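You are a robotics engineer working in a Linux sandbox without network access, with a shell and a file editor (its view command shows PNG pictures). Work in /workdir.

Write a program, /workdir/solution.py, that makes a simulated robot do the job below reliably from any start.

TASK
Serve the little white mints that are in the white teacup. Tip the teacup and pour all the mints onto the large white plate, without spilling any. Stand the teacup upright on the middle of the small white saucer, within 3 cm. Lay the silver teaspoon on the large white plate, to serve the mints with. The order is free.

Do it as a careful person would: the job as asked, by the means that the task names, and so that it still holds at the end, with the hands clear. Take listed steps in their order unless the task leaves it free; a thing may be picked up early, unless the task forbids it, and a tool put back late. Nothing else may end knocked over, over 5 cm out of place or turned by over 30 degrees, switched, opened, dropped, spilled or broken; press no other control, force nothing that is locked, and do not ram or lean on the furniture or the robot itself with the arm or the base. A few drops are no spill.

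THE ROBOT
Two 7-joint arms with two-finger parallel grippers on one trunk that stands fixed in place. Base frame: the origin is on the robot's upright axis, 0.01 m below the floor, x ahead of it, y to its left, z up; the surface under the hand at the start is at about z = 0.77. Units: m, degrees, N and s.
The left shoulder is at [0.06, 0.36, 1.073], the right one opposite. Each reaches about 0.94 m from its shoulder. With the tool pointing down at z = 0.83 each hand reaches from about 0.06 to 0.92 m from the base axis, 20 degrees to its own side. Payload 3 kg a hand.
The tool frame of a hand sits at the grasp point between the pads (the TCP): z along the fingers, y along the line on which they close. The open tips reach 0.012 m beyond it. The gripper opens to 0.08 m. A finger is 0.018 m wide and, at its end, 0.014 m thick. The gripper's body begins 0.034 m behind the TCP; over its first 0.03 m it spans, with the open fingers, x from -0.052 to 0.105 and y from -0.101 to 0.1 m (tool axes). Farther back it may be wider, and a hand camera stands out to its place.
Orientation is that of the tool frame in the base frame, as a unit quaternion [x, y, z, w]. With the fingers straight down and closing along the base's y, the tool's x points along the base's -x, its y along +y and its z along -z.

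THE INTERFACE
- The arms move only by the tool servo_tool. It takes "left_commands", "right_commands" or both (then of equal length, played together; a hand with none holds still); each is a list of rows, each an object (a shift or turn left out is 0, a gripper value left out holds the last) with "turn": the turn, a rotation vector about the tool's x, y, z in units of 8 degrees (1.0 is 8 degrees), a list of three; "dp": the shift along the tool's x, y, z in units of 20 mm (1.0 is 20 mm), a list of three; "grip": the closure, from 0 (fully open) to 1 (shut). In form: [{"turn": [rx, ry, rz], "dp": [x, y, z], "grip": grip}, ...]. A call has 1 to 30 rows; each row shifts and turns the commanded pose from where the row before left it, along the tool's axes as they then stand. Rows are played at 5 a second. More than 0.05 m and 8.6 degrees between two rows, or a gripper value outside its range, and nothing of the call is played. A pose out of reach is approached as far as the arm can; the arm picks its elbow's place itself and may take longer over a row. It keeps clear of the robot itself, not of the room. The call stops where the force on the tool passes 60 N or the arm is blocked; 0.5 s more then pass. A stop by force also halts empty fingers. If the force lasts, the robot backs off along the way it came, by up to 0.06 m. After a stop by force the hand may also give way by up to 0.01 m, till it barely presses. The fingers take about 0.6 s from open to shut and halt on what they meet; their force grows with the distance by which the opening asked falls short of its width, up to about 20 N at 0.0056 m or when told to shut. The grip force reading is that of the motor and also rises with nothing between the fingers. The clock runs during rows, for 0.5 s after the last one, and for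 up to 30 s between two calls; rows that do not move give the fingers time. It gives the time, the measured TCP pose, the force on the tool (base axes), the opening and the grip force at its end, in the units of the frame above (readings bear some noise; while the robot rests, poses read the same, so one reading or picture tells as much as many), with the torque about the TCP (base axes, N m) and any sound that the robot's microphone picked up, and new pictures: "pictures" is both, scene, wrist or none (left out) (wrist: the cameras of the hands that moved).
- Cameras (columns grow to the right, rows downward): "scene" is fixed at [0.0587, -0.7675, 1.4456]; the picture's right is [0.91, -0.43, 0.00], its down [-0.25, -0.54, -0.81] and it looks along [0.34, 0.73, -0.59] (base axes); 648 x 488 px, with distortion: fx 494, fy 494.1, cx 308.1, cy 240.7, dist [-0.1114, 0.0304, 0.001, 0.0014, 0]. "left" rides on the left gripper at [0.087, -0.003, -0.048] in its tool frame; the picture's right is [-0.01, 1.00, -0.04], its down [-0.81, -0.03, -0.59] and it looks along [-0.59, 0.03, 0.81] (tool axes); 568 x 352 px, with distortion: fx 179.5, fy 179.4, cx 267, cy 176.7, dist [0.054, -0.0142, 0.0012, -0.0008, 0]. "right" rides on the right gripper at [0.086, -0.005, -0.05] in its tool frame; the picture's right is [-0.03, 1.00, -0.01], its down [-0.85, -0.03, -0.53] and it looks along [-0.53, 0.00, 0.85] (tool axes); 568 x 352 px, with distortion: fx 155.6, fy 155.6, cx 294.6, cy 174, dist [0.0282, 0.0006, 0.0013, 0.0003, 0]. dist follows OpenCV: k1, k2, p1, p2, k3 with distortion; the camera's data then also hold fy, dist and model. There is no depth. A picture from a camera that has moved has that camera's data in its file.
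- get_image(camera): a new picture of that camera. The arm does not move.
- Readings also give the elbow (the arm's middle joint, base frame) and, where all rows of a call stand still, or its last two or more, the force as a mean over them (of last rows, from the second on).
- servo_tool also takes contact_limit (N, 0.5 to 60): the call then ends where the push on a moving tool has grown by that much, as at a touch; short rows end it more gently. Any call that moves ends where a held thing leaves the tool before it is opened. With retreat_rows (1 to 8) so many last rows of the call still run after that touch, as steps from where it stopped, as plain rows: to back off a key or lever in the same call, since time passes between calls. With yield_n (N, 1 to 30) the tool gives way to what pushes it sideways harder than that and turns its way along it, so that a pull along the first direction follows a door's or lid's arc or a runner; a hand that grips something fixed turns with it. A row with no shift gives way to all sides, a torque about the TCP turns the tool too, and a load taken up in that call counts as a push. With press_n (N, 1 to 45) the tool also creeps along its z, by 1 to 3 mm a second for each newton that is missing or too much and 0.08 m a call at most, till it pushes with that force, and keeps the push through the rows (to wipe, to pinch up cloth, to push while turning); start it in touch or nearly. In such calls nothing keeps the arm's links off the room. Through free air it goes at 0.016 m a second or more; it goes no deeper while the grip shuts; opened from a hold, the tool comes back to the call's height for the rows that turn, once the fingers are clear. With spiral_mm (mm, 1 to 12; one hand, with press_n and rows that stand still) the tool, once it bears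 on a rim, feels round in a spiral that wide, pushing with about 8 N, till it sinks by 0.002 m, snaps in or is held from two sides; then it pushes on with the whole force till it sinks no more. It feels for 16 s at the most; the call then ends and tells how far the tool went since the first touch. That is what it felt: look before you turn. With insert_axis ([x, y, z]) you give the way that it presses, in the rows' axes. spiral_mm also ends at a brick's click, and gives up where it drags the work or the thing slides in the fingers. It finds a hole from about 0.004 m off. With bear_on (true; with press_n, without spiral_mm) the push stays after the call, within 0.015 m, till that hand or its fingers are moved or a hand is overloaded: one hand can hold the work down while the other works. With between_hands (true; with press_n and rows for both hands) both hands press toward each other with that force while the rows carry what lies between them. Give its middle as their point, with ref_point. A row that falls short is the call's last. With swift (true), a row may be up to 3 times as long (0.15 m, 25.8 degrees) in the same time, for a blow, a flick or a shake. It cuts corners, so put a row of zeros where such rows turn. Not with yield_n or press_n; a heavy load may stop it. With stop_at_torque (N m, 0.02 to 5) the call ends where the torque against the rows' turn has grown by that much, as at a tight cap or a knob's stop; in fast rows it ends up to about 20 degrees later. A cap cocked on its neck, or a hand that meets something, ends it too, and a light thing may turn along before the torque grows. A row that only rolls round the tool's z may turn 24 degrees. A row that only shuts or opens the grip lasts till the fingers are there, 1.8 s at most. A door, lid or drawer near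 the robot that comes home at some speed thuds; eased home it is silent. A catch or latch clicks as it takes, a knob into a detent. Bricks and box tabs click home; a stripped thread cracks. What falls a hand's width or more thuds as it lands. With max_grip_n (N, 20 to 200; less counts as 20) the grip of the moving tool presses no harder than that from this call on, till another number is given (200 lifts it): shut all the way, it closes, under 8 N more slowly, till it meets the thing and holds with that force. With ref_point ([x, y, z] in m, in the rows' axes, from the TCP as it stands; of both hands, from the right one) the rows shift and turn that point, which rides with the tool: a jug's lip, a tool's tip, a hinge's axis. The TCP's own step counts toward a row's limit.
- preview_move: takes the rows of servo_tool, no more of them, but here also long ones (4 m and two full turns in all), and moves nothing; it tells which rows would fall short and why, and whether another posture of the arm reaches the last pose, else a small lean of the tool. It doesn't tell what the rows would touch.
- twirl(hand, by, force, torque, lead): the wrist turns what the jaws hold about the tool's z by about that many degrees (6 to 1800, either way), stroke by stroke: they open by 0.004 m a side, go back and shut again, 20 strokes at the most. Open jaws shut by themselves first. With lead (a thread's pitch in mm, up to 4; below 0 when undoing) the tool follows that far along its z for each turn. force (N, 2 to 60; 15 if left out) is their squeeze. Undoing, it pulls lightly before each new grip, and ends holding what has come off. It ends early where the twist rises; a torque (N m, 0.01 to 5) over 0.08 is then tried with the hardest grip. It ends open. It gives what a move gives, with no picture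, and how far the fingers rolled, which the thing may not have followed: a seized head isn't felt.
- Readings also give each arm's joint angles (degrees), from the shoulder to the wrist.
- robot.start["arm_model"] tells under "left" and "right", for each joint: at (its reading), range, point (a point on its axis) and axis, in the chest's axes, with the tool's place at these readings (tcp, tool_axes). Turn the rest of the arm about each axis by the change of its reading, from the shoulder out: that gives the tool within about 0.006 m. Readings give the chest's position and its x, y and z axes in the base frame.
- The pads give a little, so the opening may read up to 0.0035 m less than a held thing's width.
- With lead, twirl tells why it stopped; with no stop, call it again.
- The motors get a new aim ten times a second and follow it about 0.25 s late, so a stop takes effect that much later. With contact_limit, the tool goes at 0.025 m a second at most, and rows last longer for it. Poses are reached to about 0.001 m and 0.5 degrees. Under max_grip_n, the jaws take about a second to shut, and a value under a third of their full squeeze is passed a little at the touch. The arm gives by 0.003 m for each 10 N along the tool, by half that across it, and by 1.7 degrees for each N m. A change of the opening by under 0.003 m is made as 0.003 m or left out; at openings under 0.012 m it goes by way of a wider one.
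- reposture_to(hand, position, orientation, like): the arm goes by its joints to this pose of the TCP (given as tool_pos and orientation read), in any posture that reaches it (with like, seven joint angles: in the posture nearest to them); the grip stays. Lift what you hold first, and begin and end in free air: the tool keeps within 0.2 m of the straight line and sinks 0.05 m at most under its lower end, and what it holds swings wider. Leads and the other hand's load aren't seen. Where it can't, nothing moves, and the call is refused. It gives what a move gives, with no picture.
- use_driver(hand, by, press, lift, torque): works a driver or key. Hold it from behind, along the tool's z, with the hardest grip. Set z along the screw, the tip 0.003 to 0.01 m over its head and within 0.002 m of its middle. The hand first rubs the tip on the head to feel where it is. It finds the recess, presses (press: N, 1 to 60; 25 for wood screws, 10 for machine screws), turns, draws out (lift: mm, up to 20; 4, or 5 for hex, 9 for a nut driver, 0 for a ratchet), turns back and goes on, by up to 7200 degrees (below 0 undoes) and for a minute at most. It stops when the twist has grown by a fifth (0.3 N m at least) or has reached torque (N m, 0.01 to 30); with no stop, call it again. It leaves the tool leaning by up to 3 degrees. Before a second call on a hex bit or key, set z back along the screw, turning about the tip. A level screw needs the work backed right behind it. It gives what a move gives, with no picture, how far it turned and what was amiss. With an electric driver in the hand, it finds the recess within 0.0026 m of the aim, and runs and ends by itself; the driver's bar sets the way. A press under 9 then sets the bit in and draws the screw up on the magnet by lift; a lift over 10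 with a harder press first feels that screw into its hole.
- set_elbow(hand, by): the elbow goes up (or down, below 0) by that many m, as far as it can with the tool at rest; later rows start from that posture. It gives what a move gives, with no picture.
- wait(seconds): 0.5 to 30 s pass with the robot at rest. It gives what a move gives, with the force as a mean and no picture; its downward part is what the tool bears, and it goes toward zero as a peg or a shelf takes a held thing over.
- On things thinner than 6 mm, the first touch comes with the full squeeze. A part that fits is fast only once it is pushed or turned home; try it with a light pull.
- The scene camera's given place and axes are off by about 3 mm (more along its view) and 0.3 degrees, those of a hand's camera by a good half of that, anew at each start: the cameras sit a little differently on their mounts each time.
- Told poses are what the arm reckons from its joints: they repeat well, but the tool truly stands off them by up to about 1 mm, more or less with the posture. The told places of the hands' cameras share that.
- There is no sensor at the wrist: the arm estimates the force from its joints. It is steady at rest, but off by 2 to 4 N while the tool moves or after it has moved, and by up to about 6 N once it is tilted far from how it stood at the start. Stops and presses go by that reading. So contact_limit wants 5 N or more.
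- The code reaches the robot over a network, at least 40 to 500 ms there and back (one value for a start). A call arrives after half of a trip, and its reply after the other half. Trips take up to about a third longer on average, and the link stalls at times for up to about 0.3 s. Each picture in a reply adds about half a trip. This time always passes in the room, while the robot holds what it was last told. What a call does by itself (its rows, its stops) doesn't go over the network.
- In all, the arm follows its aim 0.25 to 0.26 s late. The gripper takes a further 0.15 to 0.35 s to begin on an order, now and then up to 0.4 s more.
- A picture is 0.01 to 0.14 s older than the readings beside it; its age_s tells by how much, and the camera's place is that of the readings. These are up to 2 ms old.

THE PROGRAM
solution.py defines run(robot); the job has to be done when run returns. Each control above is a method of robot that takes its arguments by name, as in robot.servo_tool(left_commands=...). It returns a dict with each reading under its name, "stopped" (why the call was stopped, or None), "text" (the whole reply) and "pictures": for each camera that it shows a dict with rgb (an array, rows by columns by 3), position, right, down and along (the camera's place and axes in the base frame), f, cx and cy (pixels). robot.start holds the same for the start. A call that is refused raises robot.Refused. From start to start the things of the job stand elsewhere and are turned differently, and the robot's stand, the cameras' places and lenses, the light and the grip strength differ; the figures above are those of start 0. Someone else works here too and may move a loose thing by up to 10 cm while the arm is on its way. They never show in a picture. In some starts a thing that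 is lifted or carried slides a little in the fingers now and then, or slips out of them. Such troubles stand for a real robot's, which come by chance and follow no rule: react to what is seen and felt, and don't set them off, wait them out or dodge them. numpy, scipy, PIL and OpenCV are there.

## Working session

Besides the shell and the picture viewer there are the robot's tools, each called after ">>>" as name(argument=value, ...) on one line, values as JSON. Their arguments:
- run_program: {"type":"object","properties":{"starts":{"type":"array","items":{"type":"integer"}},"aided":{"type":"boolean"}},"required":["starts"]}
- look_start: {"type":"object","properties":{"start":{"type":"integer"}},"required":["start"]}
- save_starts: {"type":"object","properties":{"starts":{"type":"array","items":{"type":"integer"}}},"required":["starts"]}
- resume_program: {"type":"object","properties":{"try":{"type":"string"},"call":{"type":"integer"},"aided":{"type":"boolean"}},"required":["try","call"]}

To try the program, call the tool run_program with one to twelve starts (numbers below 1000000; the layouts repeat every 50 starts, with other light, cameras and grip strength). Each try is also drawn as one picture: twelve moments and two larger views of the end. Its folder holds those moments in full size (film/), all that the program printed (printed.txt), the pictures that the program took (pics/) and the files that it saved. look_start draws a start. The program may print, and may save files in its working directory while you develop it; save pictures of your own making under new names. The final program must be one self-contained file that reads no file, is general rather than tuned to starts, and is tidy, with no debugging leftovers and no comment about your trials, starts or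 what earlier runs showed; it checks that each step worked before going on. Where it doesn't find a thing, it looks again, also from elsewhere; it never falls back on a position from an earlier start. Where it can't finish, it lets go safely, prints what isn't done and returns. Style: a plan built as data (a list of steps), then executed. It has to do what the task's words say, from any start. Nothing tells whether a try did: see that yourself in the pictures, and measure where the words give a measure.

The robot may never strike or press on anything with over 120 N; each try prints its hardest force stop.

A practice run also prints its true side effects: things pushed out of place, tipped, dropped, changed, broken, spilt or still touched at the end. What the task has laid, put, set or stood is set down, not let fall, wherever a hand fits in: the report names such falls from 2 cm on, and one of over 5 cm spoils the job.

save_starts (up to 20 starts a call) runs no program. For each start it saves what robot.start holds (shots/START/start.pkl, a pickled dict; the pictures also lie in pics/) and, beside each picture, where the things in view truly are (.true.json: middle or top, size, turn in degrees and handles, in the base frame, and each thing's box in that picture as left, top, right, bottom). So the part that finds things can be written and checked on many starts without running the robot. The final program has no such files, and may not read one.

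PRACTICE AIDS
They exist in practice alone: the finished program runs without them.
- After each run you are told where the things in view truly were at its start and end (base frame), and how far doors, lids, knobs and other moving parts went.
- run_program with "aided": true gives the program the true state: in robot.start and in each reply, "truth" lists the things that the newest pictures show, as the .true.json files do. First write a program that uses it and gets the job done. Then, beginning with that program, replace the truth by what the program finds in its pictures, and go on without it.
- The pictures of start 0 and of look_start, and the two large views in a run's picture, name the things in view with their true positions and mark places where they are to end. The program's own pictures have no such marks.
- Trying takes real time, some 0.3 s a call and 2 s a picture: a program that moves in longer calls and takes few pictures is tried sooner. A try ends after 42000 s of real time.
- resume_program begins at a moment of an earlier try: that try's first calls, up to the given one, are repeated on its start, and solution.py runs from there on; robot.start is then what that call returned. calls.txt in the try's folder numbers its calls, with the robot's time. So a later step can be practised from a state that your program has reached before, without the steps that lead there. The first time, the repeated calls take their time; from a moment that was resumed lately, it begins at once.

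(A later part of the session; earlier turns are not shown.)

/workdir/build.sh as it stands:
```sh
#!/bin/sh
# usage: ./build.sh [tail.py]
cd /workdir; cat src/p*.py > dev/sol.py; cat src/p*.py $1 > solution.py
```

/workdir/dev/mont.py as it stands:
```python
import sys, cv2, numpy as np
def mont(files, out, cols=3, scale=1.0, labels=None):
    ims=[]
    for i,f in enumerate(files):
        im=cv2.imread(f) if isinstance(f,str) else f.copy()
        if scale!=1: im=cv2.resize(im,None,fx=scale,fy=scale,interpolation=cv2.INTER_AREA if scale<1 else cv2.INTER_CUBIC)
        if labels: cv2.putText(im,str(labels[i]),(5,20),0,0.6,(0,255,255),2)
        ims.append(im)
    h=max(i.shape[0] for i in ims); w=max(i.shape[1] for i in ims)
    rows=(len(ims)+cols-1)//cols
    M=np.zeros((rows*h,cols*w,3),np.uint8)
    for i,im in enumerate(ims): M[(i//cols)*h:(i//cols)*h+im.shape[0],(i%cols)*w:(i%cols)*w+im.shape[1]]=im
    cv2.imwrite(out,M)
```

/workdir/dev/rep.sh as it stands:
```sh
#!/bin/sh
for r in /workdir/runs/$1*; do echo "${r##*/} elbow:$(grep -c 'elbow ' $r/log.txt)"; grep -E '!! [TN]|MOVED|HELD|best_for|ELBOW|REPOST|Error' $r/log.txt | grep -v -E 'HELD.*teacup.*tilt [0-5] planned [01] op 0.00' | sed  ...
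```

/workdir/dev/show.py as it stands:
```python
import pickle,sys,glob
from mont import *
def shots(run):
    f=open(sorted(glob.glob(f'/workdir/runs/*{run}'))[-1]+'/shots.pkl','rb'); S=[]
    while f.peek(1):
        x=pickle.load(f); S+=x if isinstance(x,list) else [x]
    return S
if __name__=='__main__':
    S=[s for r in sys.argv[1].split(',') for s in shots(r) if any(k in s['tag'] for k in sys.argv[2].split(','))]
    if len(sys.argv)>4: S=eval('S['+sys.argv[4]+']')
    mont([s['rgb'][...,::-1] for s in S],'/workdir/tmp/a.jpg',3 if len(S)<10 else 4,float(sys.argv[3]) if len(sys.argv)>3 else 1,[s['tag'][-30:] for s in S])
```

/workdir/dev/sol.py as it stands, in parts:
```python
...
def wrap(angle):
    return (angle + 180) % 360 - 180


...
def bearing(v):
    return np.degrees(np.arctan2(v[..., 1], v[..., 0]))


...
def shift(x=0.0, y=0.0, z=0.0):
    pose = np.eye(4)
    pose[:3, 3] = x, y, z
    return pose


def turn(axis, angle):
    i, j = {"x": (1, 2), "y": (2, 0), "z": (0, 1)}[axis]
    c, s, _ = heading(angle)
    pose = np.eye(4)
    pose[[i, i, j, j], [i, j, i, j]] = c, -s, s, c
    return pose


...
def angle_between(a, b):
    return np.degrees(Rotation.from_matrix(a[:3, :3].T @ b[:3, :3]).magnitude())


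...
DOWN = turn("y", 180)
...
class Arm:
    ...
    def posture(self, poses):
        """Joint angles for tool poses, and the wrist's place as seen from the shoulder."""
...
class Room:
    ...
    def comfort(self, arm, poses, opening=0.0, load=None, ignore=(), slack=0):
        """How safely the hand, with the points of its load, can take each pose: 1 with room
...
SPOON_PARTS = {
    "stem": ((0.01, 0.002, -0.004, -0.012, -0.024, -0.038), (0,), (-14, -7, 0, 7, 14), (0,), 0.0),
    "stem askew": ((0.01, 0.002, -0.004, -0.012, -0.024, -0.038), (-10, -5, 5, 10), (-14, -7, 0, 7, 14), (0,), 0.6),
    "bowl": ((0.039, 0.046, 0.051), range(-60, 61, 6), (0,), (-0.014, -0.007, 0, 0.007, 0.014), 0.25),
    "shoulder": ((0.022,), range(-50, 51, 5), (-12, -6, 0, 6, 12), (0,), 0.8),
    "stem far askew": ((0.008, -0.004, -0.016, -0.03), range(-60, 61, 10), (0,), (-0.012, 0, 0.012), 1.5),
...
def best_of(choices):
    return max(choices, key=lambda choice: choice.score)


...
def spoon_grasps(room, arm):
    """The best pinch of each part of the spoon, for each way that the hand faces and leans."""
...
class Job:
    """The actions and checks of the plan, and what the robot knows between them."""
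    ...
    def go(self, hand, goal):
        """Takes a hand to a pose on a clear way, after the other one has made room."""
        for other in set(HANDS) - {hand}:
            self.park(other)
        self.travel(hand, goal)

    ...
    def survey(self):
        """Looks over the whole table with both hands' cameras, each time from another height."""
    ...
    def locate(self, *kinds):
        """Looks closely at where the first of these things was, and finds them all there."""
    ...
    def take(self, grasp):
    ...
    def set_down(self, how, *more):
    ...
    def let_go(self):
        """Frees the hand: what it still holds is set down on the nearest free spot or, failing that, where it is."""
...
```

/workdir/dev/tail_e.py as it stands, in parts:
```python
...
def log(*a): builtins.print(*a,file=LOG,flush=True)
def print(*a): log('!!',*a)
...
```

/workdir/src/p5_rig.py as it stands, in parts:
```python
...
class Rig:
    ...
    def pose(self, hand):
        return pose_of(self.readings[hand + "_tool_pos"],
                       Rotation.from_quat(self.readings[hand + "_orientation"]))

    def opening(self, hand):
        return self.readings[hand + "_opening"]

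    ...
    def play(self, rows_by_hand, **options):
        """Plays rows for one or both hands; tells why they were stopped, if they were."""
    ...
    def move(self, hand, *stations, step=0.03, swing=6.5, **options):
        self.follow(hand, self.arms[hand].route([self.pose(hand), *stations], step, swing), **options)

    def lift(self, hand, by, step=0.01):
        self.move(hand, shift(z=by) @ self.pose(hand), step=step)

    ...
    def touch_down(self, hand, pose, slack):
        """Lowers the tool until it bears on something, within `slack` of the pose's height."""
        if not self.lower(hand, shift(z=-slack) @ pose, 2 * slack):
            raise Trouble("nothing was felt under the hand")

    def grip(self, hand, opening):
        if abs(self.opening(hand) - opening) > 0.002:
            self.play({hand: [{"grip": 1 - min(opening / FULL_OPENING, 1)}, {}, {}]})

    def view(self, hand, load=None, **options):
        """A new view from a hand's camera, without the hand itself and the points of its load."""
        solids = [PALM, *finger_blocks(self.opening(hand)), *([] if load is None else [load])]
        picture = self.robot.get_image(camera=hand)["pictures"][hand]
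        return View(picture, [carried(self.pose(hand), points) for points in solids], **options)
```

```bash
cd /workdir && dev/rep.sh 030; grep -E "# spoon|find \('spoon|offset_seen \('spoon" runs/030_start169/log.txt | tr -d '\n' | sed 's/ \+/ /g' | cut -c1-1500
```

```text
030_start154 elbow:4
 # best_for right cup 0.83 1.0 w 0.005 o 0.032 x 0.002 ypr [180. 5. -40.]
 # best_for left spoon 0.66 0.76 w 0.006 o 0.03 x -0.014 ypr [180. 0. 20.]
 HELD 371.9 teaspoon [ 0. -0. 0.] tilt 0 planned 0 op 0.0061
 HELD 389.3 teaspoon [-1. -4. 1.] tilt 11 planned 0 op 0.0239
030_start163 elbow:1
 # best_for right cup 0.51 1.0 w 0.005 o 0.032 x -0.036 ypr [-60. 5. -40.]
 HELD 231.1 teacup [-1. 3. -4.] tilt 0 planned 0 op 0.0227
 # best_for left spoon 0.39 0.53 w 0.03 o 0.05 x 0.054 ypr [-12. 0. 30.]
 HELD 404.7 teaspoon [-1. 1. -1.] tilt 1 planned 0 op 0.0276
 HELD 430.1 teaspoon [-1. 4. -2.] tilt 0 planned 0 op 0.0273
 MOVED 450.4 teaspoon [0.44 -0.341 0.779] 88.0 -> [0.445 -0.342 0.779] 87.0 37
!! the spoon is not where it was
030_start165 elbow:3
 # best_for right cup 0.15 1.0 w 0.005 o 0.032 x 0.002 ypr [180. 5. -40.]
 HELD 163.1 teacup [ 5. -0. 7.] tilt 5 planned 8 op 0.0048
 HELD 171.5 teacup [ 7. -3. 6.] tilt 0 planned 8 op 0.0229
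 # best_for right cup 0.15 1.0 w 0.005 o 0.032 x 0.002 ypr [180. 5. -40.]
 HELD 301.8 teacup [-2. 3. 4.] tilt 114 planned 116 op 0.004
 # best_for left spoon 0.42 1.0 w 0.006 o 0.03 x 0.004 ypr [-0. 0. 20.]
 MOVED 527.0 teaspoon [0.742 0.32 0.765] 92.0 -> [0.67 0.318 0.765] 93.0 0
!! the spoon is not where it was
 # best_for left spoon 0.54 0.8 w 0.006 o 0.03 x 0.011 ypr [-0. 7. 10.]
 HELD 725.1 teaspoon [-1. -0. -1.] tilt 12 planned 0 op 0.0044
 HELD 767.3 teaspoon [-6. 6. -9.] tilt 13 planned 0 op 0.0224
030_start167 elbow:3
 # best_for right cup 0.34 1.0 w 0.005 o 0.032 x 0.022 ypr [150. 5. -40.]
 HELD 183.3 teacup [ 0. 3. -4.] tilt 0 planned 0 op 0.0224
 # best_for left spoon 0.15 0.36 w 0.006 o 0.03 x 0.002 ypr [ 0. -14. -0.]
 MOVED 319.5 teaspoon [0.759 0.262 0.774] 88.0 -> [0.787 0.213 0.774] 89.0 13
!! the spoon has moved
 MOVED 328.4 teaspoon [0.787 0.213 0.774] 89.0 -> [0.807 0.175 0.774] 86.0 13
 # best_for left spoon 0.45 0.7 w 0.006 o 0.03 x -0.0 ypr [180. 7. 20.]
 HELD 482.9 teaspoon [-1. -0. -2.] tilt 14 planned 0 op 0.0048
 HELD 514.4 teaspoon [-1. -5. -1.] tilt 3 planned 0 op 0.0227
030_start169 elbow:3
 # best_for right cup 0.81 1.0 w 0.005 o 0.032 x 0.002 ypr [180. 5. -40.]
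 MOVED 105.2 teacup [0.619 -0.244 0.793] -37.0 -> [0.617 -0.24 0.794] -44.0 2
 HELD 132.2 teacup [-5. 2. -0.] tilt 98 planned 105 op 0.004
 HELD 136.2 teacup [-2. 2. 0.] tilt 108 planned 111 op 0.004
 HELD 144.4 teacup [-5. 2. -1.] tilt 115 planned 122 op 0.0037
 HELD 148.3 teacup [-3. 2. 1.] tilt 124 planned 128 op 0.0035
!! the cup has slipped in the fingers
 HELD 183.1 teacup [2. 2. 2.] tilt 6 planned 11 op 0.0035
 HELD 198.4 teacup [ 3. 5. -2.] tilt 0 planned 0 op 0.0216
 # best_for left cup 1.0 1.0 w 0.005 o 0.032 x -0.04 ypr [100. -5. -40.]
 HELD 351.9 teacup [-5. 0. -3.] tilt 0 planned 0 op 0.022
 # best_for left spoon 0.29 0.42 w 0.032 o 0.07 x 0.038 ypr [-156. 0. 10.]
 MOVED 475.1 teaspoon [0.77 0.201 0.769] 87.0 -> [0.764 0.197 0.769] 92.0 13
 HELD 476.3 teaspoon [-4. -4. 1.] tilt 13 planned 0 op 0.0277
 HELD 479.3 teaspoon [ 9. -59. -52.] tilt 150 planned 0 op 0.0
!! stopped in row 4 left hand: the held thing left the tool; the commanded pose is now the measured one
 # best_for left spoon 0.14 0.41 w 0.036 o 0.06 x 0.052 ypr [-144. 0. -10.]
 MOVED 649.6 teaspoon [0.819 0.207 0.767] 88.0 -> [0.833 0.154 0.77] 103.0 176
 MOVED 649.6 sugar bowl [0.859 0.171 0.794] 89.0 -> [0.865 0.171 0.794] 89.0 0
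 MOVED 649.6 sugar bowl lid [0.859 0.171 0.838] 89.0 -> [0.864 0.171 0.838] 89.0 0
 HELD 650.7 teaspoon [-55. -24. -23.] tilt 176 planned 0 op 0.0
!! the spoon is not in the hand
!! the spoon is not where it was
!! the spoon is not where it was
!! the spoon is not where it was
!! the spoon is not where it was
!! NOT done: lay the spoon on the plate.
030_start203 elbow:2
 # best_for right cup 0.84 1.0 w 0.005 o 0.032 x -0.022 ypr [-145. 5. -40.]
 HELD 200.8 teacup [-9. -1. -1.] tilt 0 planned 0 op 0.0224
 # best_for left spoon 0.1 0.15 w 0.006 o 0.03 x -0.004 ypr [ 10. -14. -0.]
 MOVED 313.0 teaspoon [0.836 0.124 0.76] 75.0 -> [0.834 0.124 0.76] 85.0 16
 HELD 314.2 teaspoon [-0. -1. -2.] tilt 16 planned 0 op 0.005
 HELD 342.8 teaspoon [-3. -7. -5.] tilt 15 planned 0 op 0.0232
 # spoon 0.29 # find ('spoon', (array([0.77 , 0.201, 0.759]), 84)) # spoon 0.27 # spoon 0.32 # find ('spoon', (array([0.769, 0.201, 0.767]), 87)) # spoon 0.35 # spoon 0.34 # find ('spoon', (array([0.768, 0.203, 0.76 ]), 86)) # offset_seen ('spoon', array([ 4., -6., -2.])) # offset_seen ('spoon', array([ 6., -8., -2.])) # spoon 0.2 # spoon 0.19 # find ('spoon', (array([0.816, 0.211, 0.76 ]), 93)) # spoon 0.22 # spoon 0.21 # find ('spoon', (array([0.813, 0.212, 0.76 ]), 86)) # offset_seen ('spoon', array([ 6., -6., -4.])) # offset_seen ('spoon', array([ 2., -10., 2.])) # spoon 0.14 # spoon 0.15 # find ('spoon', None) # spoon 0.11 # spoon 0.12 # find ('spoon', None) # spoon 0.13 # spoon 0.15 # find ('spoon', None) # spoon 0.11 # spoon 0.12 # find ('spoon', None) # spoon 0.16 # spoon 0.17 # find ('spoon', None) # spoon 0.12 # spoon 0.13 # find ('spoon', None) # spoon 0.14 # spoon 0.15 # find ('spoon', None) # spoon 0.1 # spoon 0.12 # find ('spoon', None) # spoon 0.13 # spoon 0.14 # find ('spoon', None)
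```

```bash
cd /workdir/dev && python show.py 030_start169 take_spoon/take_for 0.9 '0:9'
```

```text
(no output)
```

View /workdir/tmp/a.jpg

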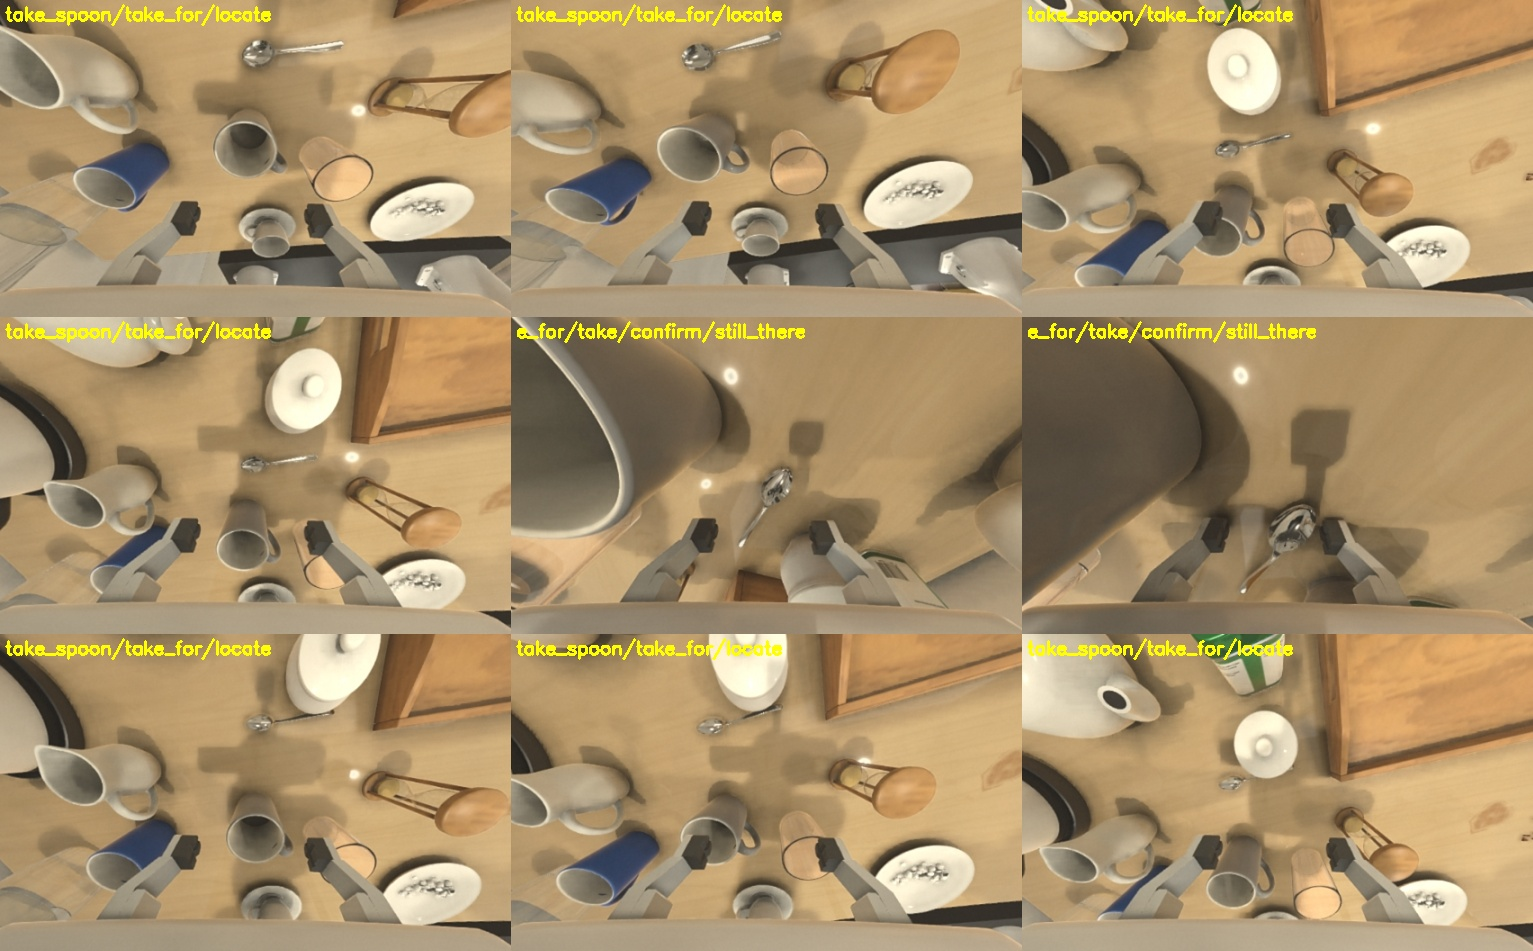

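```bash
cd /workdir; cat dev/tail_d.py; cat dev/t5.py; cat dev/t11.py
```

```text
def run(robot):
    job=Job(robot); rig=job.rig; h='left'; arm=rig.arms[h]; f=open('log.txt','w')
    def truth():
        t=[t for t in rig.readings['truth'] if t['name']=='teaspoon']; return t[0]
    job.survey(); job.take(best_of(spoon_grasps(job.room,arm))); job.set_down(choose_aside); spot=job.room.places['spoon'][:3,3]
    rig.view(h); z0=truth()['foot_top_z'][0]; ok=lambda P:job.room.comfort(arm,P,.08,ignore=('spoon',))
    def attempt(x,skew,aside,mode):
        t=truth(); S=shift(*t['centre'][:2],z0)@turn('z',t['yaw']); opts=[]
        for facing in(0,180):
            pinch=shift(x,0,.008)@turn('z',facing)@DOWN@shift(z=-.007); P=S@shift(x)@turn('z',skew)@shift(-x,aside)@pinch; opts.append((ok(P)-angle_between(P,rig.pose(h))/900,P,pinch))
        _,P,pinch=max(opts,key=lambda o:o[0]); job.room.places.pop('spoon',0)
        rig.grip(h,.06)
        if angle_between(P,rig.pose(h))>100: job.go(h,shift(z=.04)@P)
        rig.move(h,shift(z=.04)@P,shift(z=.008)@P)
        try: rig.touch_down(h,P,.011)
        except Trouble as e: print('down',e,file=f)
        tl=[]
        for w in {'fast':[],'pat':[.010,.024],'pat3':[.014,.024,.010,.02,.007,.016]}[mode]:
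            rig.grip(h,w); e=truth(); tl.append('%d/%d'%(e['tilt'],wrap(e['yaw']-t['yaw']-skew)))
        rig.grip(h,0); o=rig.opening(h)
        try: rig.lift(h,.02)
        except Trouble as e: pass
        e=truth(); Q=rig.pose(h)@inv(pinch)
        print(x,skew,aside,mode,'t0',t['tilt'],*tl,'| op',round(rig.opening(h)*1000,1),'tilt',e['tilt'],'yaw',round(wrap(e['yaw']-t['yaw']-skew)),'off',((inv(Q)@[*e['centre'],1])[:3]*1000).round().astype(int),file=f,flush=True)
        home=max((shift(*spot[:2],z0)@turn('z',a)@pinch for a in range(0,360,10)),key=lambda P:ok(P)-abs(arm.posture(P)[0][6]+45)/300)
        try:
            if rig.opening(h)>.0005:
                w='move'; rig.move(h,shift(z=.02)@home,shift(z=.012)@home); w='lay'; rig.touch_down(h,home,.016)
        except Trouble as e: print('   ',w,str(e)[:60],rig.opening(h),file=f)
        rig.grip(h,.05); rig.lift(h,.04,.02)
    for a in [(.034,30,0),(.034,-50,0),(.028,20,0),(.028,-40,0),(.022,30,0),(.022,-45,0),(.014,30,0),(.014,-45,0),(0,10,0),(0,-20,0)]: attempt(*a,'fast')
    for mode in ('pat3','pat'):
        for a in [(.012,20,0),(.012,-40,0),(0,10,0),(0,-20,0),(0,30,0),(0,-40,0),(-.014,20,0),(-.014,-40,0),(-.026,30,0),(-.038,-20,0),(-.038,60,0),(.012,50,.012)]: attempt(*a,mode)
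from sol import *; from data import *; from truthmap import *
import sys,time,types
np.set_printoptions(suppress=True,linewidth=200,legacy='1.25',precision=2)
def setup(n):
    D=get(n); T=D['T']; z0=D['z0']
    rig=Rig(types.SimpleNamespace(start=pickle.load(open(f'../shots/{n%50}/start.pkl','rb'))))
    places={'plate':shift(*T['side plate']['centre'][:2],z0),'saucer':shift(*T['saucer']['centre'][:2],z0),'cup':shift(*D['cupxy'],z0)@turn('z',T['teacup']['yaw']),'spoon':shift(*T['teaspoon']['centre'][:2],z0)@turn('z',T['teaspoon']['yaw'])}
    H=tmap(D['things'],z0,TABLE.places[...,0],TABLE.places[...,1],('teaspoon','teacup','saucer','side plate'))
    return rig,Room(z0,places,H)
if __name__=='__main__':
  for n in ([int(a) for a in sys.argv[1:]] or range(20)):
    rig,room=setup(n); t0=time.time(); arm=rig.arms['right']
    G=list(cup_grasps(room,arm,True)); g=best_of(G); p=choose_pour(room,arm,g); s=choose_stand(room,arm,g); t1=time.time()
    out=[n,np.array([a.score for a in G]),'pour %.2f stand %.2f'%(p.score,s.score)]
    for a,b in((shift(z=.04)@g.pose,p.pose[0]),(shift(z=.02)@p.pose[0],shift(z=HOVER)@s.pose)):
        try:
            st=room.path(arm,a,b,load=load_of(g),ignore=('cup',)); out.append('rise %.2f det %.2f c%.2f'%(st[2][2,3]-a[2,3],gap(st[2][:3,3],(a+b)[:3,3]/2),room.comfort(arm,arm.route([a,*st]),load=load_of(g),ignore=('cup',)).min()))
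        except Trouble as e: out.append('NOWAY')
    t2=time.time()
    room.places['cup']=s.pose@g.seat
    mints=lathe([(.01,0),(.02,0),(.03,0)])+[.02,0,0]
    for h in HANDS:
        arm=rig.arms[h]; G=[g for g in spoon_grasps(room,arm) if g.score>0]
        out+=[h[0],' '.join('%.1f/%.1f'%(g.score,max(-.1,choose_lay(room,arm,g,mints).score)) for g in sorted(G,key=lambda g:-g.score)[:3])]
    print(*out,'t',round(t1-t0),round(t2-t1),round(time.time()-t2),flush=True)
from t5 import *
for n in ([int(a) for a in sys.argv[1:]] or range(20)):
    rig,room=setup(n); t0=time.time(); A=rig.arms; out=[n]
    def way(g,a,b,load=True):
        try:
            c=(load_of(g),(g.kind,)) if load else (); w=room.path(A[g.hand],a,b,g.width if load else g.opening,*c)
            return '[%d up%d c%.1f]'%(len(w),(carried(w,load_of(g))[...,2].min(1).max()-room.table)*1000,room.comfort(A[g.hand],w,g.width,*c,slack=5).min())
        except Trouble: return 'NOWAY'
    G=[g for a in A.values() for g in cup_grasps(room,a)]; g=best_for(room,A,G,(choose_stand,choose_pour)); arm=A[g.hand]; out+=[g.hand[0],'%.2f/%.2f'%(g.score,best_of(G).score)]
    if g.score>0:
        p=choose_pour(room,arm,g); s=choose_stand(room,arm,g); P=room.places['plate']@turn('z',p.yaw)@tipping(arm,g,p.outward,p.lead)
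        out+=[p[1:],'fall',round((carried(P[-20:]@g.seat,CUP_BODY)[...,2].min(1).mean()-room.table-.007)*1000),way(g,shift(z=.026)@g.pose,P[0]),way(g,shift(z=.015)@P[0],shift(z=.035)@s.pose)]
        room.mints['plate']=carried(room.places['plate']@turn('z',p.yaw+p.outward),lathe([(.3,0),(.65,0),(1,0)],12)*[.02,.04,0]+[.02,0,0])[:,:2]
    room.put('cup',room.places['saucer']); t1=time.time()
    G=[g for a in A.values() for g in spoon_grasps(room,a)]; g=best_for(room,A,G,(choose_lay,)); e=best_of(G); out+=['| SPOON',g.hand[0],'%.2f/%.2f'%(g.score,e.score)]
    relay=g.score<=.15*e.score; g=e if relay else g; s=(choose_aside if relay else choose_lay)(room,A[g.hand],g)
    out+=['w%d o%d x%d'%(g.width*1000,g.opening*1000,inv(g.seat)[0,3]*1000),'RELAY'*int(relay),way(g,PARKED[g.hand],shift(z=HOVER)@g.pose,0),way(g,shift(z=.026)@g.pose,shift(z=.035)@s.pose)]
    print(*out,'t',round(t1-t0),round(time.time()-t1),flush=True)
```

```bash
cd /workdir && cat > dev/tail_g.py <<'EOF'
def run(robot):
    job=Job(robot); rig=job.rig; h='left'; arm=rig.arms[h]; f=open('log.txt','w')
    def truth():
        t=[t for t in rig.readings['truth'] if t['name']=='teaspoon']; return t[0]
    job.survey(); del SPOON_PARTS['bowl']
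    for k in range(4):
        try:
            job.locate('spoon'); g=best_of(spoon_grasps(job.room,arm)); print('extract',round(g.score,2),round(inv(g.seat)[0,3],3),Rotation.from_matrix((inv(job.room.places['spoon'])@g.pose@DOWN)[:3,:3]).as_euler('ZXY',True).round(),file=f)
            try: job.take(g)
            except Trouble as e:
                if 'awry' not in str(e): raise
                print(e,file=f)
            job.set_down(choose_aside); break
        except Trouble as e: print(e,file=f); job.let_go()
    spot=job.room.places['spoon'][:3,3]
    rig.view(h); rig.lift(h,.005); z0=job.room.table; ok=lambda P:job.room.comfort(arm,P,.08,ignore=('spoon',))
    def attempt(x,skew,mode):
        t=truth(); S=shift(*t['centre'][:2],z0)@turn('z',t['yaw']); opts=[]; more=np.sign(skew)*20*(mode=='over')
        for facing in(0,180):
            pinch=shift(x,0,.008)@turn('z',facing)@DOWN@shift(z=-.007); P=S@shift(x)@turn('z',skew+more)@shift(-x)@pinch; opts.append((ok(P)-angle_between(P,rig.pose(h))/900,P,pinch))
        _,P,pinch=max(opts,key=lambda o:o[0]); job.room.places.pop('spoon',0)
        rig.grip(h,.066)
        if angle_between(P,rig.pose(h))>100: job.go(h,shift(z=.04)@P)
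        rig.move(h,shift(z=.04)@P,shift(z=.008)@P)
        try: rig.touch_down(h,P,.011)
        except Trouble as e: print('down',e,file=f)
        if mode=='over':
            rig.play({h:[{'grip':1-w/.08} for w in np.linspace(.05,.0125,9)]+[{},{}]}); rig.move(h,shift(z=.001)@rig.pose(h)@turn('z',more),swing=4)
        if mode=='steps':
            rig.play({h:[{'grip':1-w/.08} for w in np.arange(.05,.0119,-.0031)]})
        rig.grip(h,0); o=[rig.opening(h)]
        home=max((shift(*spot[:2],z0)@turn('z',a)@pinch for a in range(0,360,10)),key=lambda P:ok(P)-abs(arm.posture(P)[0][6]+45)/300)
        try:
            rig.lift(h,.02); o.append(rig.opening(h)); A=shift(z=.02)@home
            if o[-1]>.0005: rig.move(h,A,shift(z=.06)@A,shift(.03)@A@turn('z',20),shift(y=.03)@A@turn('z',-20),shift(z=.06)@A,A,step=.02,swing=5)
        except Trouble as e: pass
        o.append(rig.opening(h)); e=truth(); Q=rig.pose(h)@inv(pinch)
        try:
            if rig.opening(h)>.0005: rig.touch_down(h,home,.016)
        except Trouble as ex: print('   ',str(ex)[:60],rig.opening(h),file=f)
        rig.grip(h,rig.opening(h)+.018); rig.lift(h,.04,.02); n=truth()
        print('T',x,skew,mode,t['tilt'],*[round(v*1000,1) for v in(o[0],o[-1])],e['tilt'],round(wrap(e['yaw']-bearing(Q[:3,0]))),*((inv(Q)@[*e['centre'],1])[:3]*1000).round().astype(int),n['tilt'],file=f,flush=True)
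    L=[(x,s,'over') for x,s in[(.008,20),(-.004,-30),(-.016,20),(-.03,-30),(.008,-35)]]
    L+=[(.022,s,m) for m in('fast','steps') for s in(20,-30,45)]
    L+=[(x,s,m) for m in('steps','fast') for x,s in[(.008,20),(.008,-40),(-.004,-20),(-.004,40),(-.016,30),(-.03,-30),(-.04,45)]]
    L+=[(x,s,m) for m in('steps','fast') for x,s in[(.039,24),(.039,-42),(.046,0),(.046,-24),(.046,42),(.051,-12)]]
    for a in L:
        try: attempt(*a)
        except Trouble as e: print('fail',a,str(e)[:60],file=f); rig.lift(h,.04,.02)
EOF
./build.sh dev/tail_g.py
```

```text
(no output)
```

>>> run_program(starts=[169,100,164,165,154,160], aided=true)

```text
start 169: the program ran to its end; ended at 1043 s after 424 calls; force stops 0; side effects: tea timer was pushed out of place; picture: runs/031_start169/film.png
truly, at the start (base frame, m): teacup middle [0.619, -0.244, 0.793], turned -37.0 degrees; side plate middle [0.409, -0.082, 0.772], turned -146.0 degrees; saucer top [0.407, 0.276, 0.768], turned 6.0 degrees; teaspoon middle [0.77, 0.201, 0.769], turned 87.0 degrees; mug middle [0.655, 0.268, 0.809], turned -134.0 degrees; tumbler middle [0.602, 0.153, 0.808], turned 93.0 degrees; tea timer middle [0.687, 0.052, 0.82], turned 78.0 degrees; mug middle [0.622, 0.497, 0.809], turned 156.0 degrees; milk jug middle [0.76, 0.457, 0.812], turned -156.0 degrees; sugar bowl lid middle [0.859, 0.171, 0.838], turned 89.0 degrees; poetry book middle [0.685, -0.464, 0.794], turned 65.0 degrees; saucer middle [0.407, 0.276, 0.772], turned 6.0 degrees; travel book middle [0.685, -0.464, 0.774], turned 78.0 degrees; sugar bowl middle [0.859, 0.171, 0.794], turned 89.0 degrees
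truly, at the end (base frame, m): teacup middle [0.619, -0.244, 0.793], turned -37.0 degrees; side plate middle [0.405, -0.085, 0.772], turned -146.0 degrees; saucer top [0.407, 0.276, 0.768], turned 6.0 degrees; teaspoon middle [0.573, 0.025, 0.769], turned -150.0 degrees; tea timer middle [0.69, 0.102, 0.82], turned 31.0 degrees; tumbler middle [0.624, 0.182, 0.808], turned 108.0 degrees; saucer middle [0.407, 0.276, 0.772], turned 6.0 degrees; mug middle [0.655, 0.268, 0.809], turned -134.0 degrees; sugar bowl lid middle [0.859, 0.171, 0.838], turned 89.0 degrees; sugar bowl middle [0.859, 0.171, 0.794], turned 89.0 degrees; wooden tray middle [0.93, -0.153, 0.791], turned 89.0 degrees
truly, parts that move: kettle lid turns from 0 (shut) to 82 (open) degrees: -0 at the start, -0 to -0 on the way, -0 at the end

start 100: the program ran to its end; ended at 1208 s after 462 calls; force stops 0; side effects: teaspoon was dropped, not set down; teaspoon was let fall 5 cm into its place; picture: runs/031_start100/film.png
truly, at the start (base frame, m): teacup middle [0.466, 0.086, 0.801], turned -167.0 degrees; side plate middle [0.346, -0.34, 0.78], turned 55.0 degrees; saucer top [0.396, 0.289, 0.776], turned 59.0 degrees; teaspoon middle [0.715, 0.135, 0.777], turned 102.0 degrees; tumbler middle [0.587, 0.172, 0.816], turned 42.0 degrees; mug middle [0.704, 0.288, 0.817], turned -148.0 degrees; tea timer middle [0.72, -0.017, 0.828], turned 85.0 degrees; sugar bowl lid middle [0.854, 0.143, 0.846], turned 77.0 degrees; mug middle [0.575, 0.39, 0.817], turned -156.0 degrees; teapot lid middle [0.919, 0.283, 0.899], turned 100.0 degrees; sugar bowl middle [0.854, 0.143, 0.802], turned 77.0 degrees; milk jug middle [0.775, 0.404, 0.82], turned -141.0 degrees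; saucer middle [0.396, 0.289, 0.78], turned 59.0 degrees; poetry book middle [0.612, -0.419, 0.802], turned 78.0 degrees; teapot middle [0.92, 0.28, 0.829], turned 100.0 degrees; travel book middle [0.612, -0.419, 0.782], turned 91.0 degrees
truly, at the end (base frame, m): teacup middle [0.466, 0.086, 0.801], turned -167.0 degrees; side plate middle [0.346, -0.34, 0.78], turned 55.0 degrees; saucer top [0.396, 0.289, 0.776], turned 59.0 degrees; teaspoon middle [0.428, -0.118, 0.778], turned -92.0 degrees; poetry book middle [0.612, -0.419, 0.802], turned 78.0 degrees; travel book middle [0.612, -0.419, 0.782], turned 91.0 degrees; tea timer middle [0.72, -0.017, 0.828], turned 85.0 degrees; tumbler middle [0.587, 0.172, 0.816], turned 42.0 degrees; napkin middle [0.601, -0.751, 0.771], its own corners [[0.706, -0.849, 0.77], [0.706, -0.843, 0.771], [0.698, -0.845, 0.772], [0.695, -0.848, 0.774]], 26% lying open
truly, parts that move: kettle lid turns from 0 (shut) to 82 (open) degrees: -0 at the start, -0 to -0 on the way, -0 at the end

start 164: the program ran to its end; ended at 1202 s after 465 calls; force stops 1, the hardest at 60 N; side effects: teaspoon was dropped, not set down; teaspoon was let fall 5 cm into its place; picture: runs/031_start164/film.png
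truly, at the start (base frame, m): teacup middle [0.715, 0.014, 0.788], turned 47.0 degrees; side plate middle [0.468, -0.41, 0.767], turned -5.0 degrees; saucer top [0.378, 0.274, 0.763], turned -139.0 degrees; teaspoon middle [0.734, 0.293, 0.764], turned -85.0 degrees; tumbler middle [0.644, 0.269, 0.803], turned 103.0 degrees; tea timer middle [0.786, 0.174, 0.818], turned 97.0 degrees; poetry book middle [0.727, -0.338, 0.789], turned 112.0 degrees; travel book middle [0.727, -0.338, 0.769], turned 125.0 degrees; saucer middle [0.378, 0.274, 0.767], turned -139.0 degrees; sugar bowl lid middle [0.851, 0.304, 0.833], turned 81.0 degrees
truly, at the end (base frame, m): side plate middle [0.468, -0.41, 0.767], turned -5.0 degrees; saucer top [0.378, 0.274, 0.763], turned -139.0 degrees; teaspoon middle [0.489, 0.063, 0.765], turned 40.0 degrees; saucer middle [0.378, 0.274, 0.767], turned -139.0 degrees

start 165: the program ran to its end; ended at 1230 s after 477 calls; force stops 0; side effects: none; picture: runs/031_start165/film.png
truly, at the start (base frame, m): teacup middle [0.626, -0.097, 0.789], turned -80.0 degrees; side plate middle [0.403, -0.41, 0.768], turned 101.0 degrees; saucer top [0.458, 0.242, 0.764], turned 33.0 degrees; teaspoon middle [0.742, 0.32, 0.765], turned 92.0 degrees; poetry book middle [0.708, -0.398, 0.79], turned 81.0 degrees; tumbler middle [0.609, 0.236, 0.804], turned 140.0 degrees; tea timer middle [0.721, 0.106, 0.817], turned 52.0 degrees; travel book middle [0.708, -0.398, 0.769], turned 94.0 degrees; saucer middle [0.458, 0.242, 0.768], turned 33.0 degrees
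truly, at the end (base frame, m): teacup middle [0.626, -0.097, 0.789], turned -80.0 degrees; side plate middle [0.403, -0.41, 0.768], turned 101.0 degrees; saucer top [0.458, 0.242, 0.764], turned 33.0 degrees; teaspoon middle [0.411, -0.166, 0.765], turned -83.0 degrees; poetry book middle [0.708, -0.398, 0.79], turned 81.0 degrees; travel book middle [0.708, -0.398, 0.769], turned 94.0 degrees; tea timer middle [0.721, 0.106, 0.817], turned 52.0 degrees
truly, parts that move: spray bottle trigger turns from 0 (shut) to 20 (open) degrees: -0 at the start, -0 to -0 on the way, -0 at the end

start 154: the program ran to its end; ended at 1047 s after 441 calls; force stops 0; side effects: tea timer was pushed out of place; picture: runs/031_start154/film.png
truly, at the start (base frame, m): teacup middle [0.355, 0.016, 0.797], turned -44.0 degrees; side plate middle [0.379, -0.263, 0.776], turned 92.0 degrees; saucer top [0.325, 0.308, 0.773], turned 18.0 degrees; teaspoon middle [0.573, 0.122, 0.774], turned 39.0 degrees; tumbler middle [0.552, 0.239, 0.812], turned 110.0 degrees; mug middle [0.601, 0.401, 0.814], turned -112.0 degrees; poetry book middle [0.639, -0.422, 0.798], turned 34.0 degrees; tea timer middle [0.691, 0.075, 0.829], turned 110.0 degrees; sugar bowl lid middle [0.829, 0.234, 0.842], turned 122.0 degrees; mug middle [0.576, 0.544, 0.814], turned 123.0 degrees; travel book middle [0.639, -0.422, 0.778], turned 47.0 degrees; sugar bowl middle [0.829, 0.234, 0.799], turned 122.0 degrees; teapot lid middle [0.917, 0.439, 0.895], turned 98.0 degrees; milk jug middle [0.764, 0.516, 0.816], turned -149.0 degrees
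truly, at the end (base frame, m): teacup middle [0.355, 0.016, 0.797], turned -44.0 degrees; side plate middle [0.379, -0.263, 0.776], turned 92.0 degrees; teaspoon middle [0.552, 0.076, 0.774], turned -122.0 degrees; tea timer middle [0.726, 0.047, 0.829], turned 43.0 degrees; tumbler middle [0.554, 0.265, 0.812], turned 108.0 degrees; saucer middle [0.325, 0.308, 0.776], turned 18.0 degrees; wooden tray middle [0.908, -0.106, 0.796], turned 90.0 degrees; tea tin middle [0.961, 0.214, 0.823], turned 87.0 degrees; napkin middle [0.629, -0.665, 0.768], its own corners [[0.737, -0.759, 0.767], [0.737, -0.753, 0.768], [0.73, -0.755, 0.769], [0.727, -0.758, 0.771]], 26% lying open
truly, parts that move: kettle lid turns from 0 (shut) to 82 (open) degrees: -0 at the start, -0 to -0 on the way, -0 at the end

start 160: the program ran to its end; ended at 1185 s after 448 calls; force stops 0; side effects: none; picture: runs/031_start160/film.png
truly, at the start (base frame, m): teacup middle [0.354, -0.172, 0.789], turned -152.0 degrees; side plate middle [0.323, -0.426, 0.768], turned -75.0 degrees; saucer top [0.402, 0.17, 0.764], turned -28.0 degrees; teaspoon middle [0.76, 0.159, 0.765], turned 77.0 degrees; tumbler middle [0.625, 0.118, 0.804], turned 81.0 degrees; tea timer middle [0.717, 0.032, 0.816], turned 111.0 degrees; saucer middle [0.402, 0.17, 0.768], turned -28.0 degrees; mug middle [0.656, 0.265, 0.805], turned -142.0 degrees
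truly, at the end (base frame, m): teacup middle [0.354, -0.172, 0.789], turned -152.0 degrees; side plate middle [0.323, -0.426, 0.768], turned -75.0 degrees; saucer top [0.402, 0.17, 0.764], turned -28.0 degrees; teaspoon middle [0.542, -0.061, 0.765], turned -78.0 degrees; tea timer middle [0.717, 0.032, 0.816], turned 111.0 degrees; tumbler middle [0.625, 0.118, 0.804], turned 81.0 degrees; saucer middle [0.402, 0.17, 0.768], turned -28.0 degrees; wooden tray middle [0.914, -0.231, 0.788], turned 86.0 degrees; mug middle [0.656, 0.265, 0.805], turned -142.0 degrees; sugar bowl lid middle [0.872, 0.128, 0.834], turned 90.0 degrees; sugar bowl middle [0.872, 0.128, 0.79], turned 90.0 degrees; poetry book middle [0.637, -0.526, 0.79], turned 91.0 degrees; travel book middle [0.637, -0.526, 0.769], turned 104.0 degrees
truly, parts that move: kettle lid turns from 0 (shut) to 82 (open) degrees: -0 at the start, -0 to -0 on the way, -0 at the end
```

```bash
cd /workdir && cat > dev/gtab.py <<'EOF'
import glob,sys,collections
R=sorted(glob.glob(f'/workdir/runs/{sys.argv[1]}*')); T=collections.defaultdict(dict)
for r in R:
    other=[]
    for l in open(r+'/log.txt'):
        w=l.split()
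        if w[0]=='T':
            t0,o0,o1,tilt,yaw,x,y,z,t1=map(float,w[4:])
            s=('U' if t0>90 else '')+('LOST%.0f'%o0 if o1<.6 else ('e' if 45<tilt<135 else '')+'%.0f>%.0f'%(o0,o1)+' y%.0f'%yaw)+('!' if t1>90 else '')
            T[' '.join(w[1:4])][r]=s
        else: other.append(l.strip()[:50])
    print(r[-3:],other[:6])
for k,v in T.items(): print('%-17s'%k,*['%-13s'%v.get(r,'-') for r in R])
EOF
python dev/gtab.py 031
```

```text
100 ['extract 0.4 0.021 [-155.    0.   10.]', 'the spoon is not where it was', 'extract 0.23 -0.016 [180.  -7.  30.]']
154 ['extract 0.76 -0.014 [180.   0.  20.]']
160 ['extract 0.26 0.024 [25. 12. 20.]']
164 ['extract 0.13 0.02 [-45.   6. -20.]', 'stopped in row 3 (left hand): the held thing left ', 'extract 0.33 -0.012 [ 0. -7. -0.]']
165 ['extract 1.0 0.01 [-0.  0. -0.]', 'the spoon is not where it was', 'extract 0.73 -0.012 [-0. -7. -0.]', 'something is in the way under the hand 0.0015']
169 ['extract 0.2 0.022 [-155.    0.   -0.]', "fail (-0.004, 40, 'steps') the left hand has no cl", "fail (-0.004, 40, 'fast') the left hand has no cle", "fail (-0.016, 30, 'fast') the left hand has no cle"]
0.008 20 over     4>4 y-2       4>4 y-2       e1>1 y8       5>5 y0        4>4 y0        4>4 y-3      
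-0.004 -30 over   5>5 y-4       e2>2 y-9      4>4 y-1       5>5 y1        6>6 y0        5>5 y2       
-0.016 20 over    7>7 y1        7>7 y3        e2>2 y10      e2>2 y9       6>6 y-2       6>6 y-4      
-0.03 -30 over    6>6 y-5       6>6 y1        7>7 y1        e7>2 y-10     6>6 y-3       6>6 y3       
0.008 -35 over    e6>6 y31      e6>6 y30      e7>7 y25      e7>7 y28      4>4 y-3       e7>7 y27     
0.022 20 fast     5>4 y0        5>5 y-1       5>5 y0        5>5 y-1       5>5 y1        4>5 y0       
0.022 -30 fast    5>4 y1        5>5 y0        e3>3 y-2      4>4 y2        4>4 y2        5>5 y1       
0.022 45 fast     27>27 y-25    e4>2 y-6      e6>6 y25      5>5 y0        27>27 y-28    4>4 y0       
0.022 20 steps    5>5 y-1       5>5 y-1       5>5 y0        5>5 y0        18>18 y-12    5>5 y0       
0.022 -30 steps   4>4 y-1       5>5 y1        5>5 y1        LOST6         5>5 y0        5>5 y1       
0.022 45 steps    5>5 y-1       5>5 y0        5>5 y-1       6>6 y0        25>25 y-20    5>5 y0       
0.008 20 steps    e2>2 y-8      e2>2 y-8      e2>2 y-8      4>4 y-2       4>4 y-2       e2>2 y-8     
0.008 -40 steps   4>4 y2        LOST4         e2>2 y8       5>5 y2        4>4 y4        e2>2 y9      
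-0.004 -20 steps  5>4 y5        5>5 y4        e2>2 y9       5>5 y3        4>5 y1        e2>2 y10     
-0.004 40 steps   5>5 y4        5>5 y-4       5>5 y-2       e2>2 y-9      4>5 y0        -            
-0.016 30 steps   6>6 y-2       6>6 y4        6>6 y0        e2>2 y-10     6>6 y3        6>6 y0       
-0.03 -30 steps   LOST6!        6>6 y2        7>7 y1        e7>2 y10      8>8 y1        7>6 y3       
-0.04 45 steps    Ue1>1 y10     8>7 y-1       7>7 y-1       LOST2         LOST8         8>8 y0       
0.008 20 fast     e4>2 y-8      4>4 y-4       e2>2 y-8      e2>2 y-8      4>4 y-4       e2>1 y-8     
0.008 -40 fast    e2>2 y8       4>4 y3        e2>2 y8       e2>2 y8       4>3 y6        e2>2 y8      
-0.004 -20 fast   4>4 y4        5>5 y2        e2>2 y9       e2>2 y10      LOST4         e2>2 y10     
-0.004 40 fast    5>4 y-5       e5>2 y-9      e2>2 y-9      e2>2 y-9      e4>2 y-9      -            
-0.016 30 fast    LOST5         6>5 y-5       e2>2 y-10     LOST2         6>5 y-2       -            
-0.03 -30 fast    6>6 y4        e2>2 y10      e2>2 y10      e2>2 y10      6>6 y5        e1>1 y10     
-0.04 45 fast     e1>1 y-10     8>8 y-2       e2>2 y-2      e2>2 y-10     7>6 y-3       e1>1 y-10    
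0.039 24 steps    LOST29        28>28 y-22    27>27 y1      LOST28        29>28 y-14    29>29 y-23   
0.039 -42 steps   31>31 y35     28>28 y-18    28>28 y-17    27>18 y15     32>32 y36     27>27 y17    
0.046 0 steps     27>26 y0      27>17 y16     27>27 y0      LOST27        26>26 y0      27>27 y1     
0.046 -24 steps   29>28 y17     29>29 y21     28>28 y15     28>19 y39     29>29 y22     29>29 y20    
0.046 42 steps    34>33 y-37    30>20 y-25    28>28 y-15    LOST26        34>34 y-40    32>29 y-21   
0.051 -12 steps   27>27 y9      LOST27        27>27 y11     27>27 y11     27>27 y13     28>28 y12    
0.039 24 fast     29>29 y-22    LOST29        e6>6 y-18     LOST28!       LOST29        29>28 y-17   
0.039 -42 fast    31>31 y35     26>26 y17     e5>5 y-16     U28>28 y17!   32>32 y37     30>28 y22    
0.046 0 fast      LOST27!       27>26 y0      27>27 y1      ULOST28!      e26>3 y-1     27>27 y1     
0.046 -24 fast    U30>30 y23!   29>1 y20      28>28 y15     U29>28 y16!   29>29 y21     30>30 y22    
0.046 42 fast     U35>33 y-36!  LOST5         28>28 y-16    ULOST29!      34>33 y-36    29>29 y-22   
0.051 -12 fast    U28>27 y8!    27>5 y-6      28>28 y12     U28>28 y11!   27>27 y13     28>27 y10    
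```

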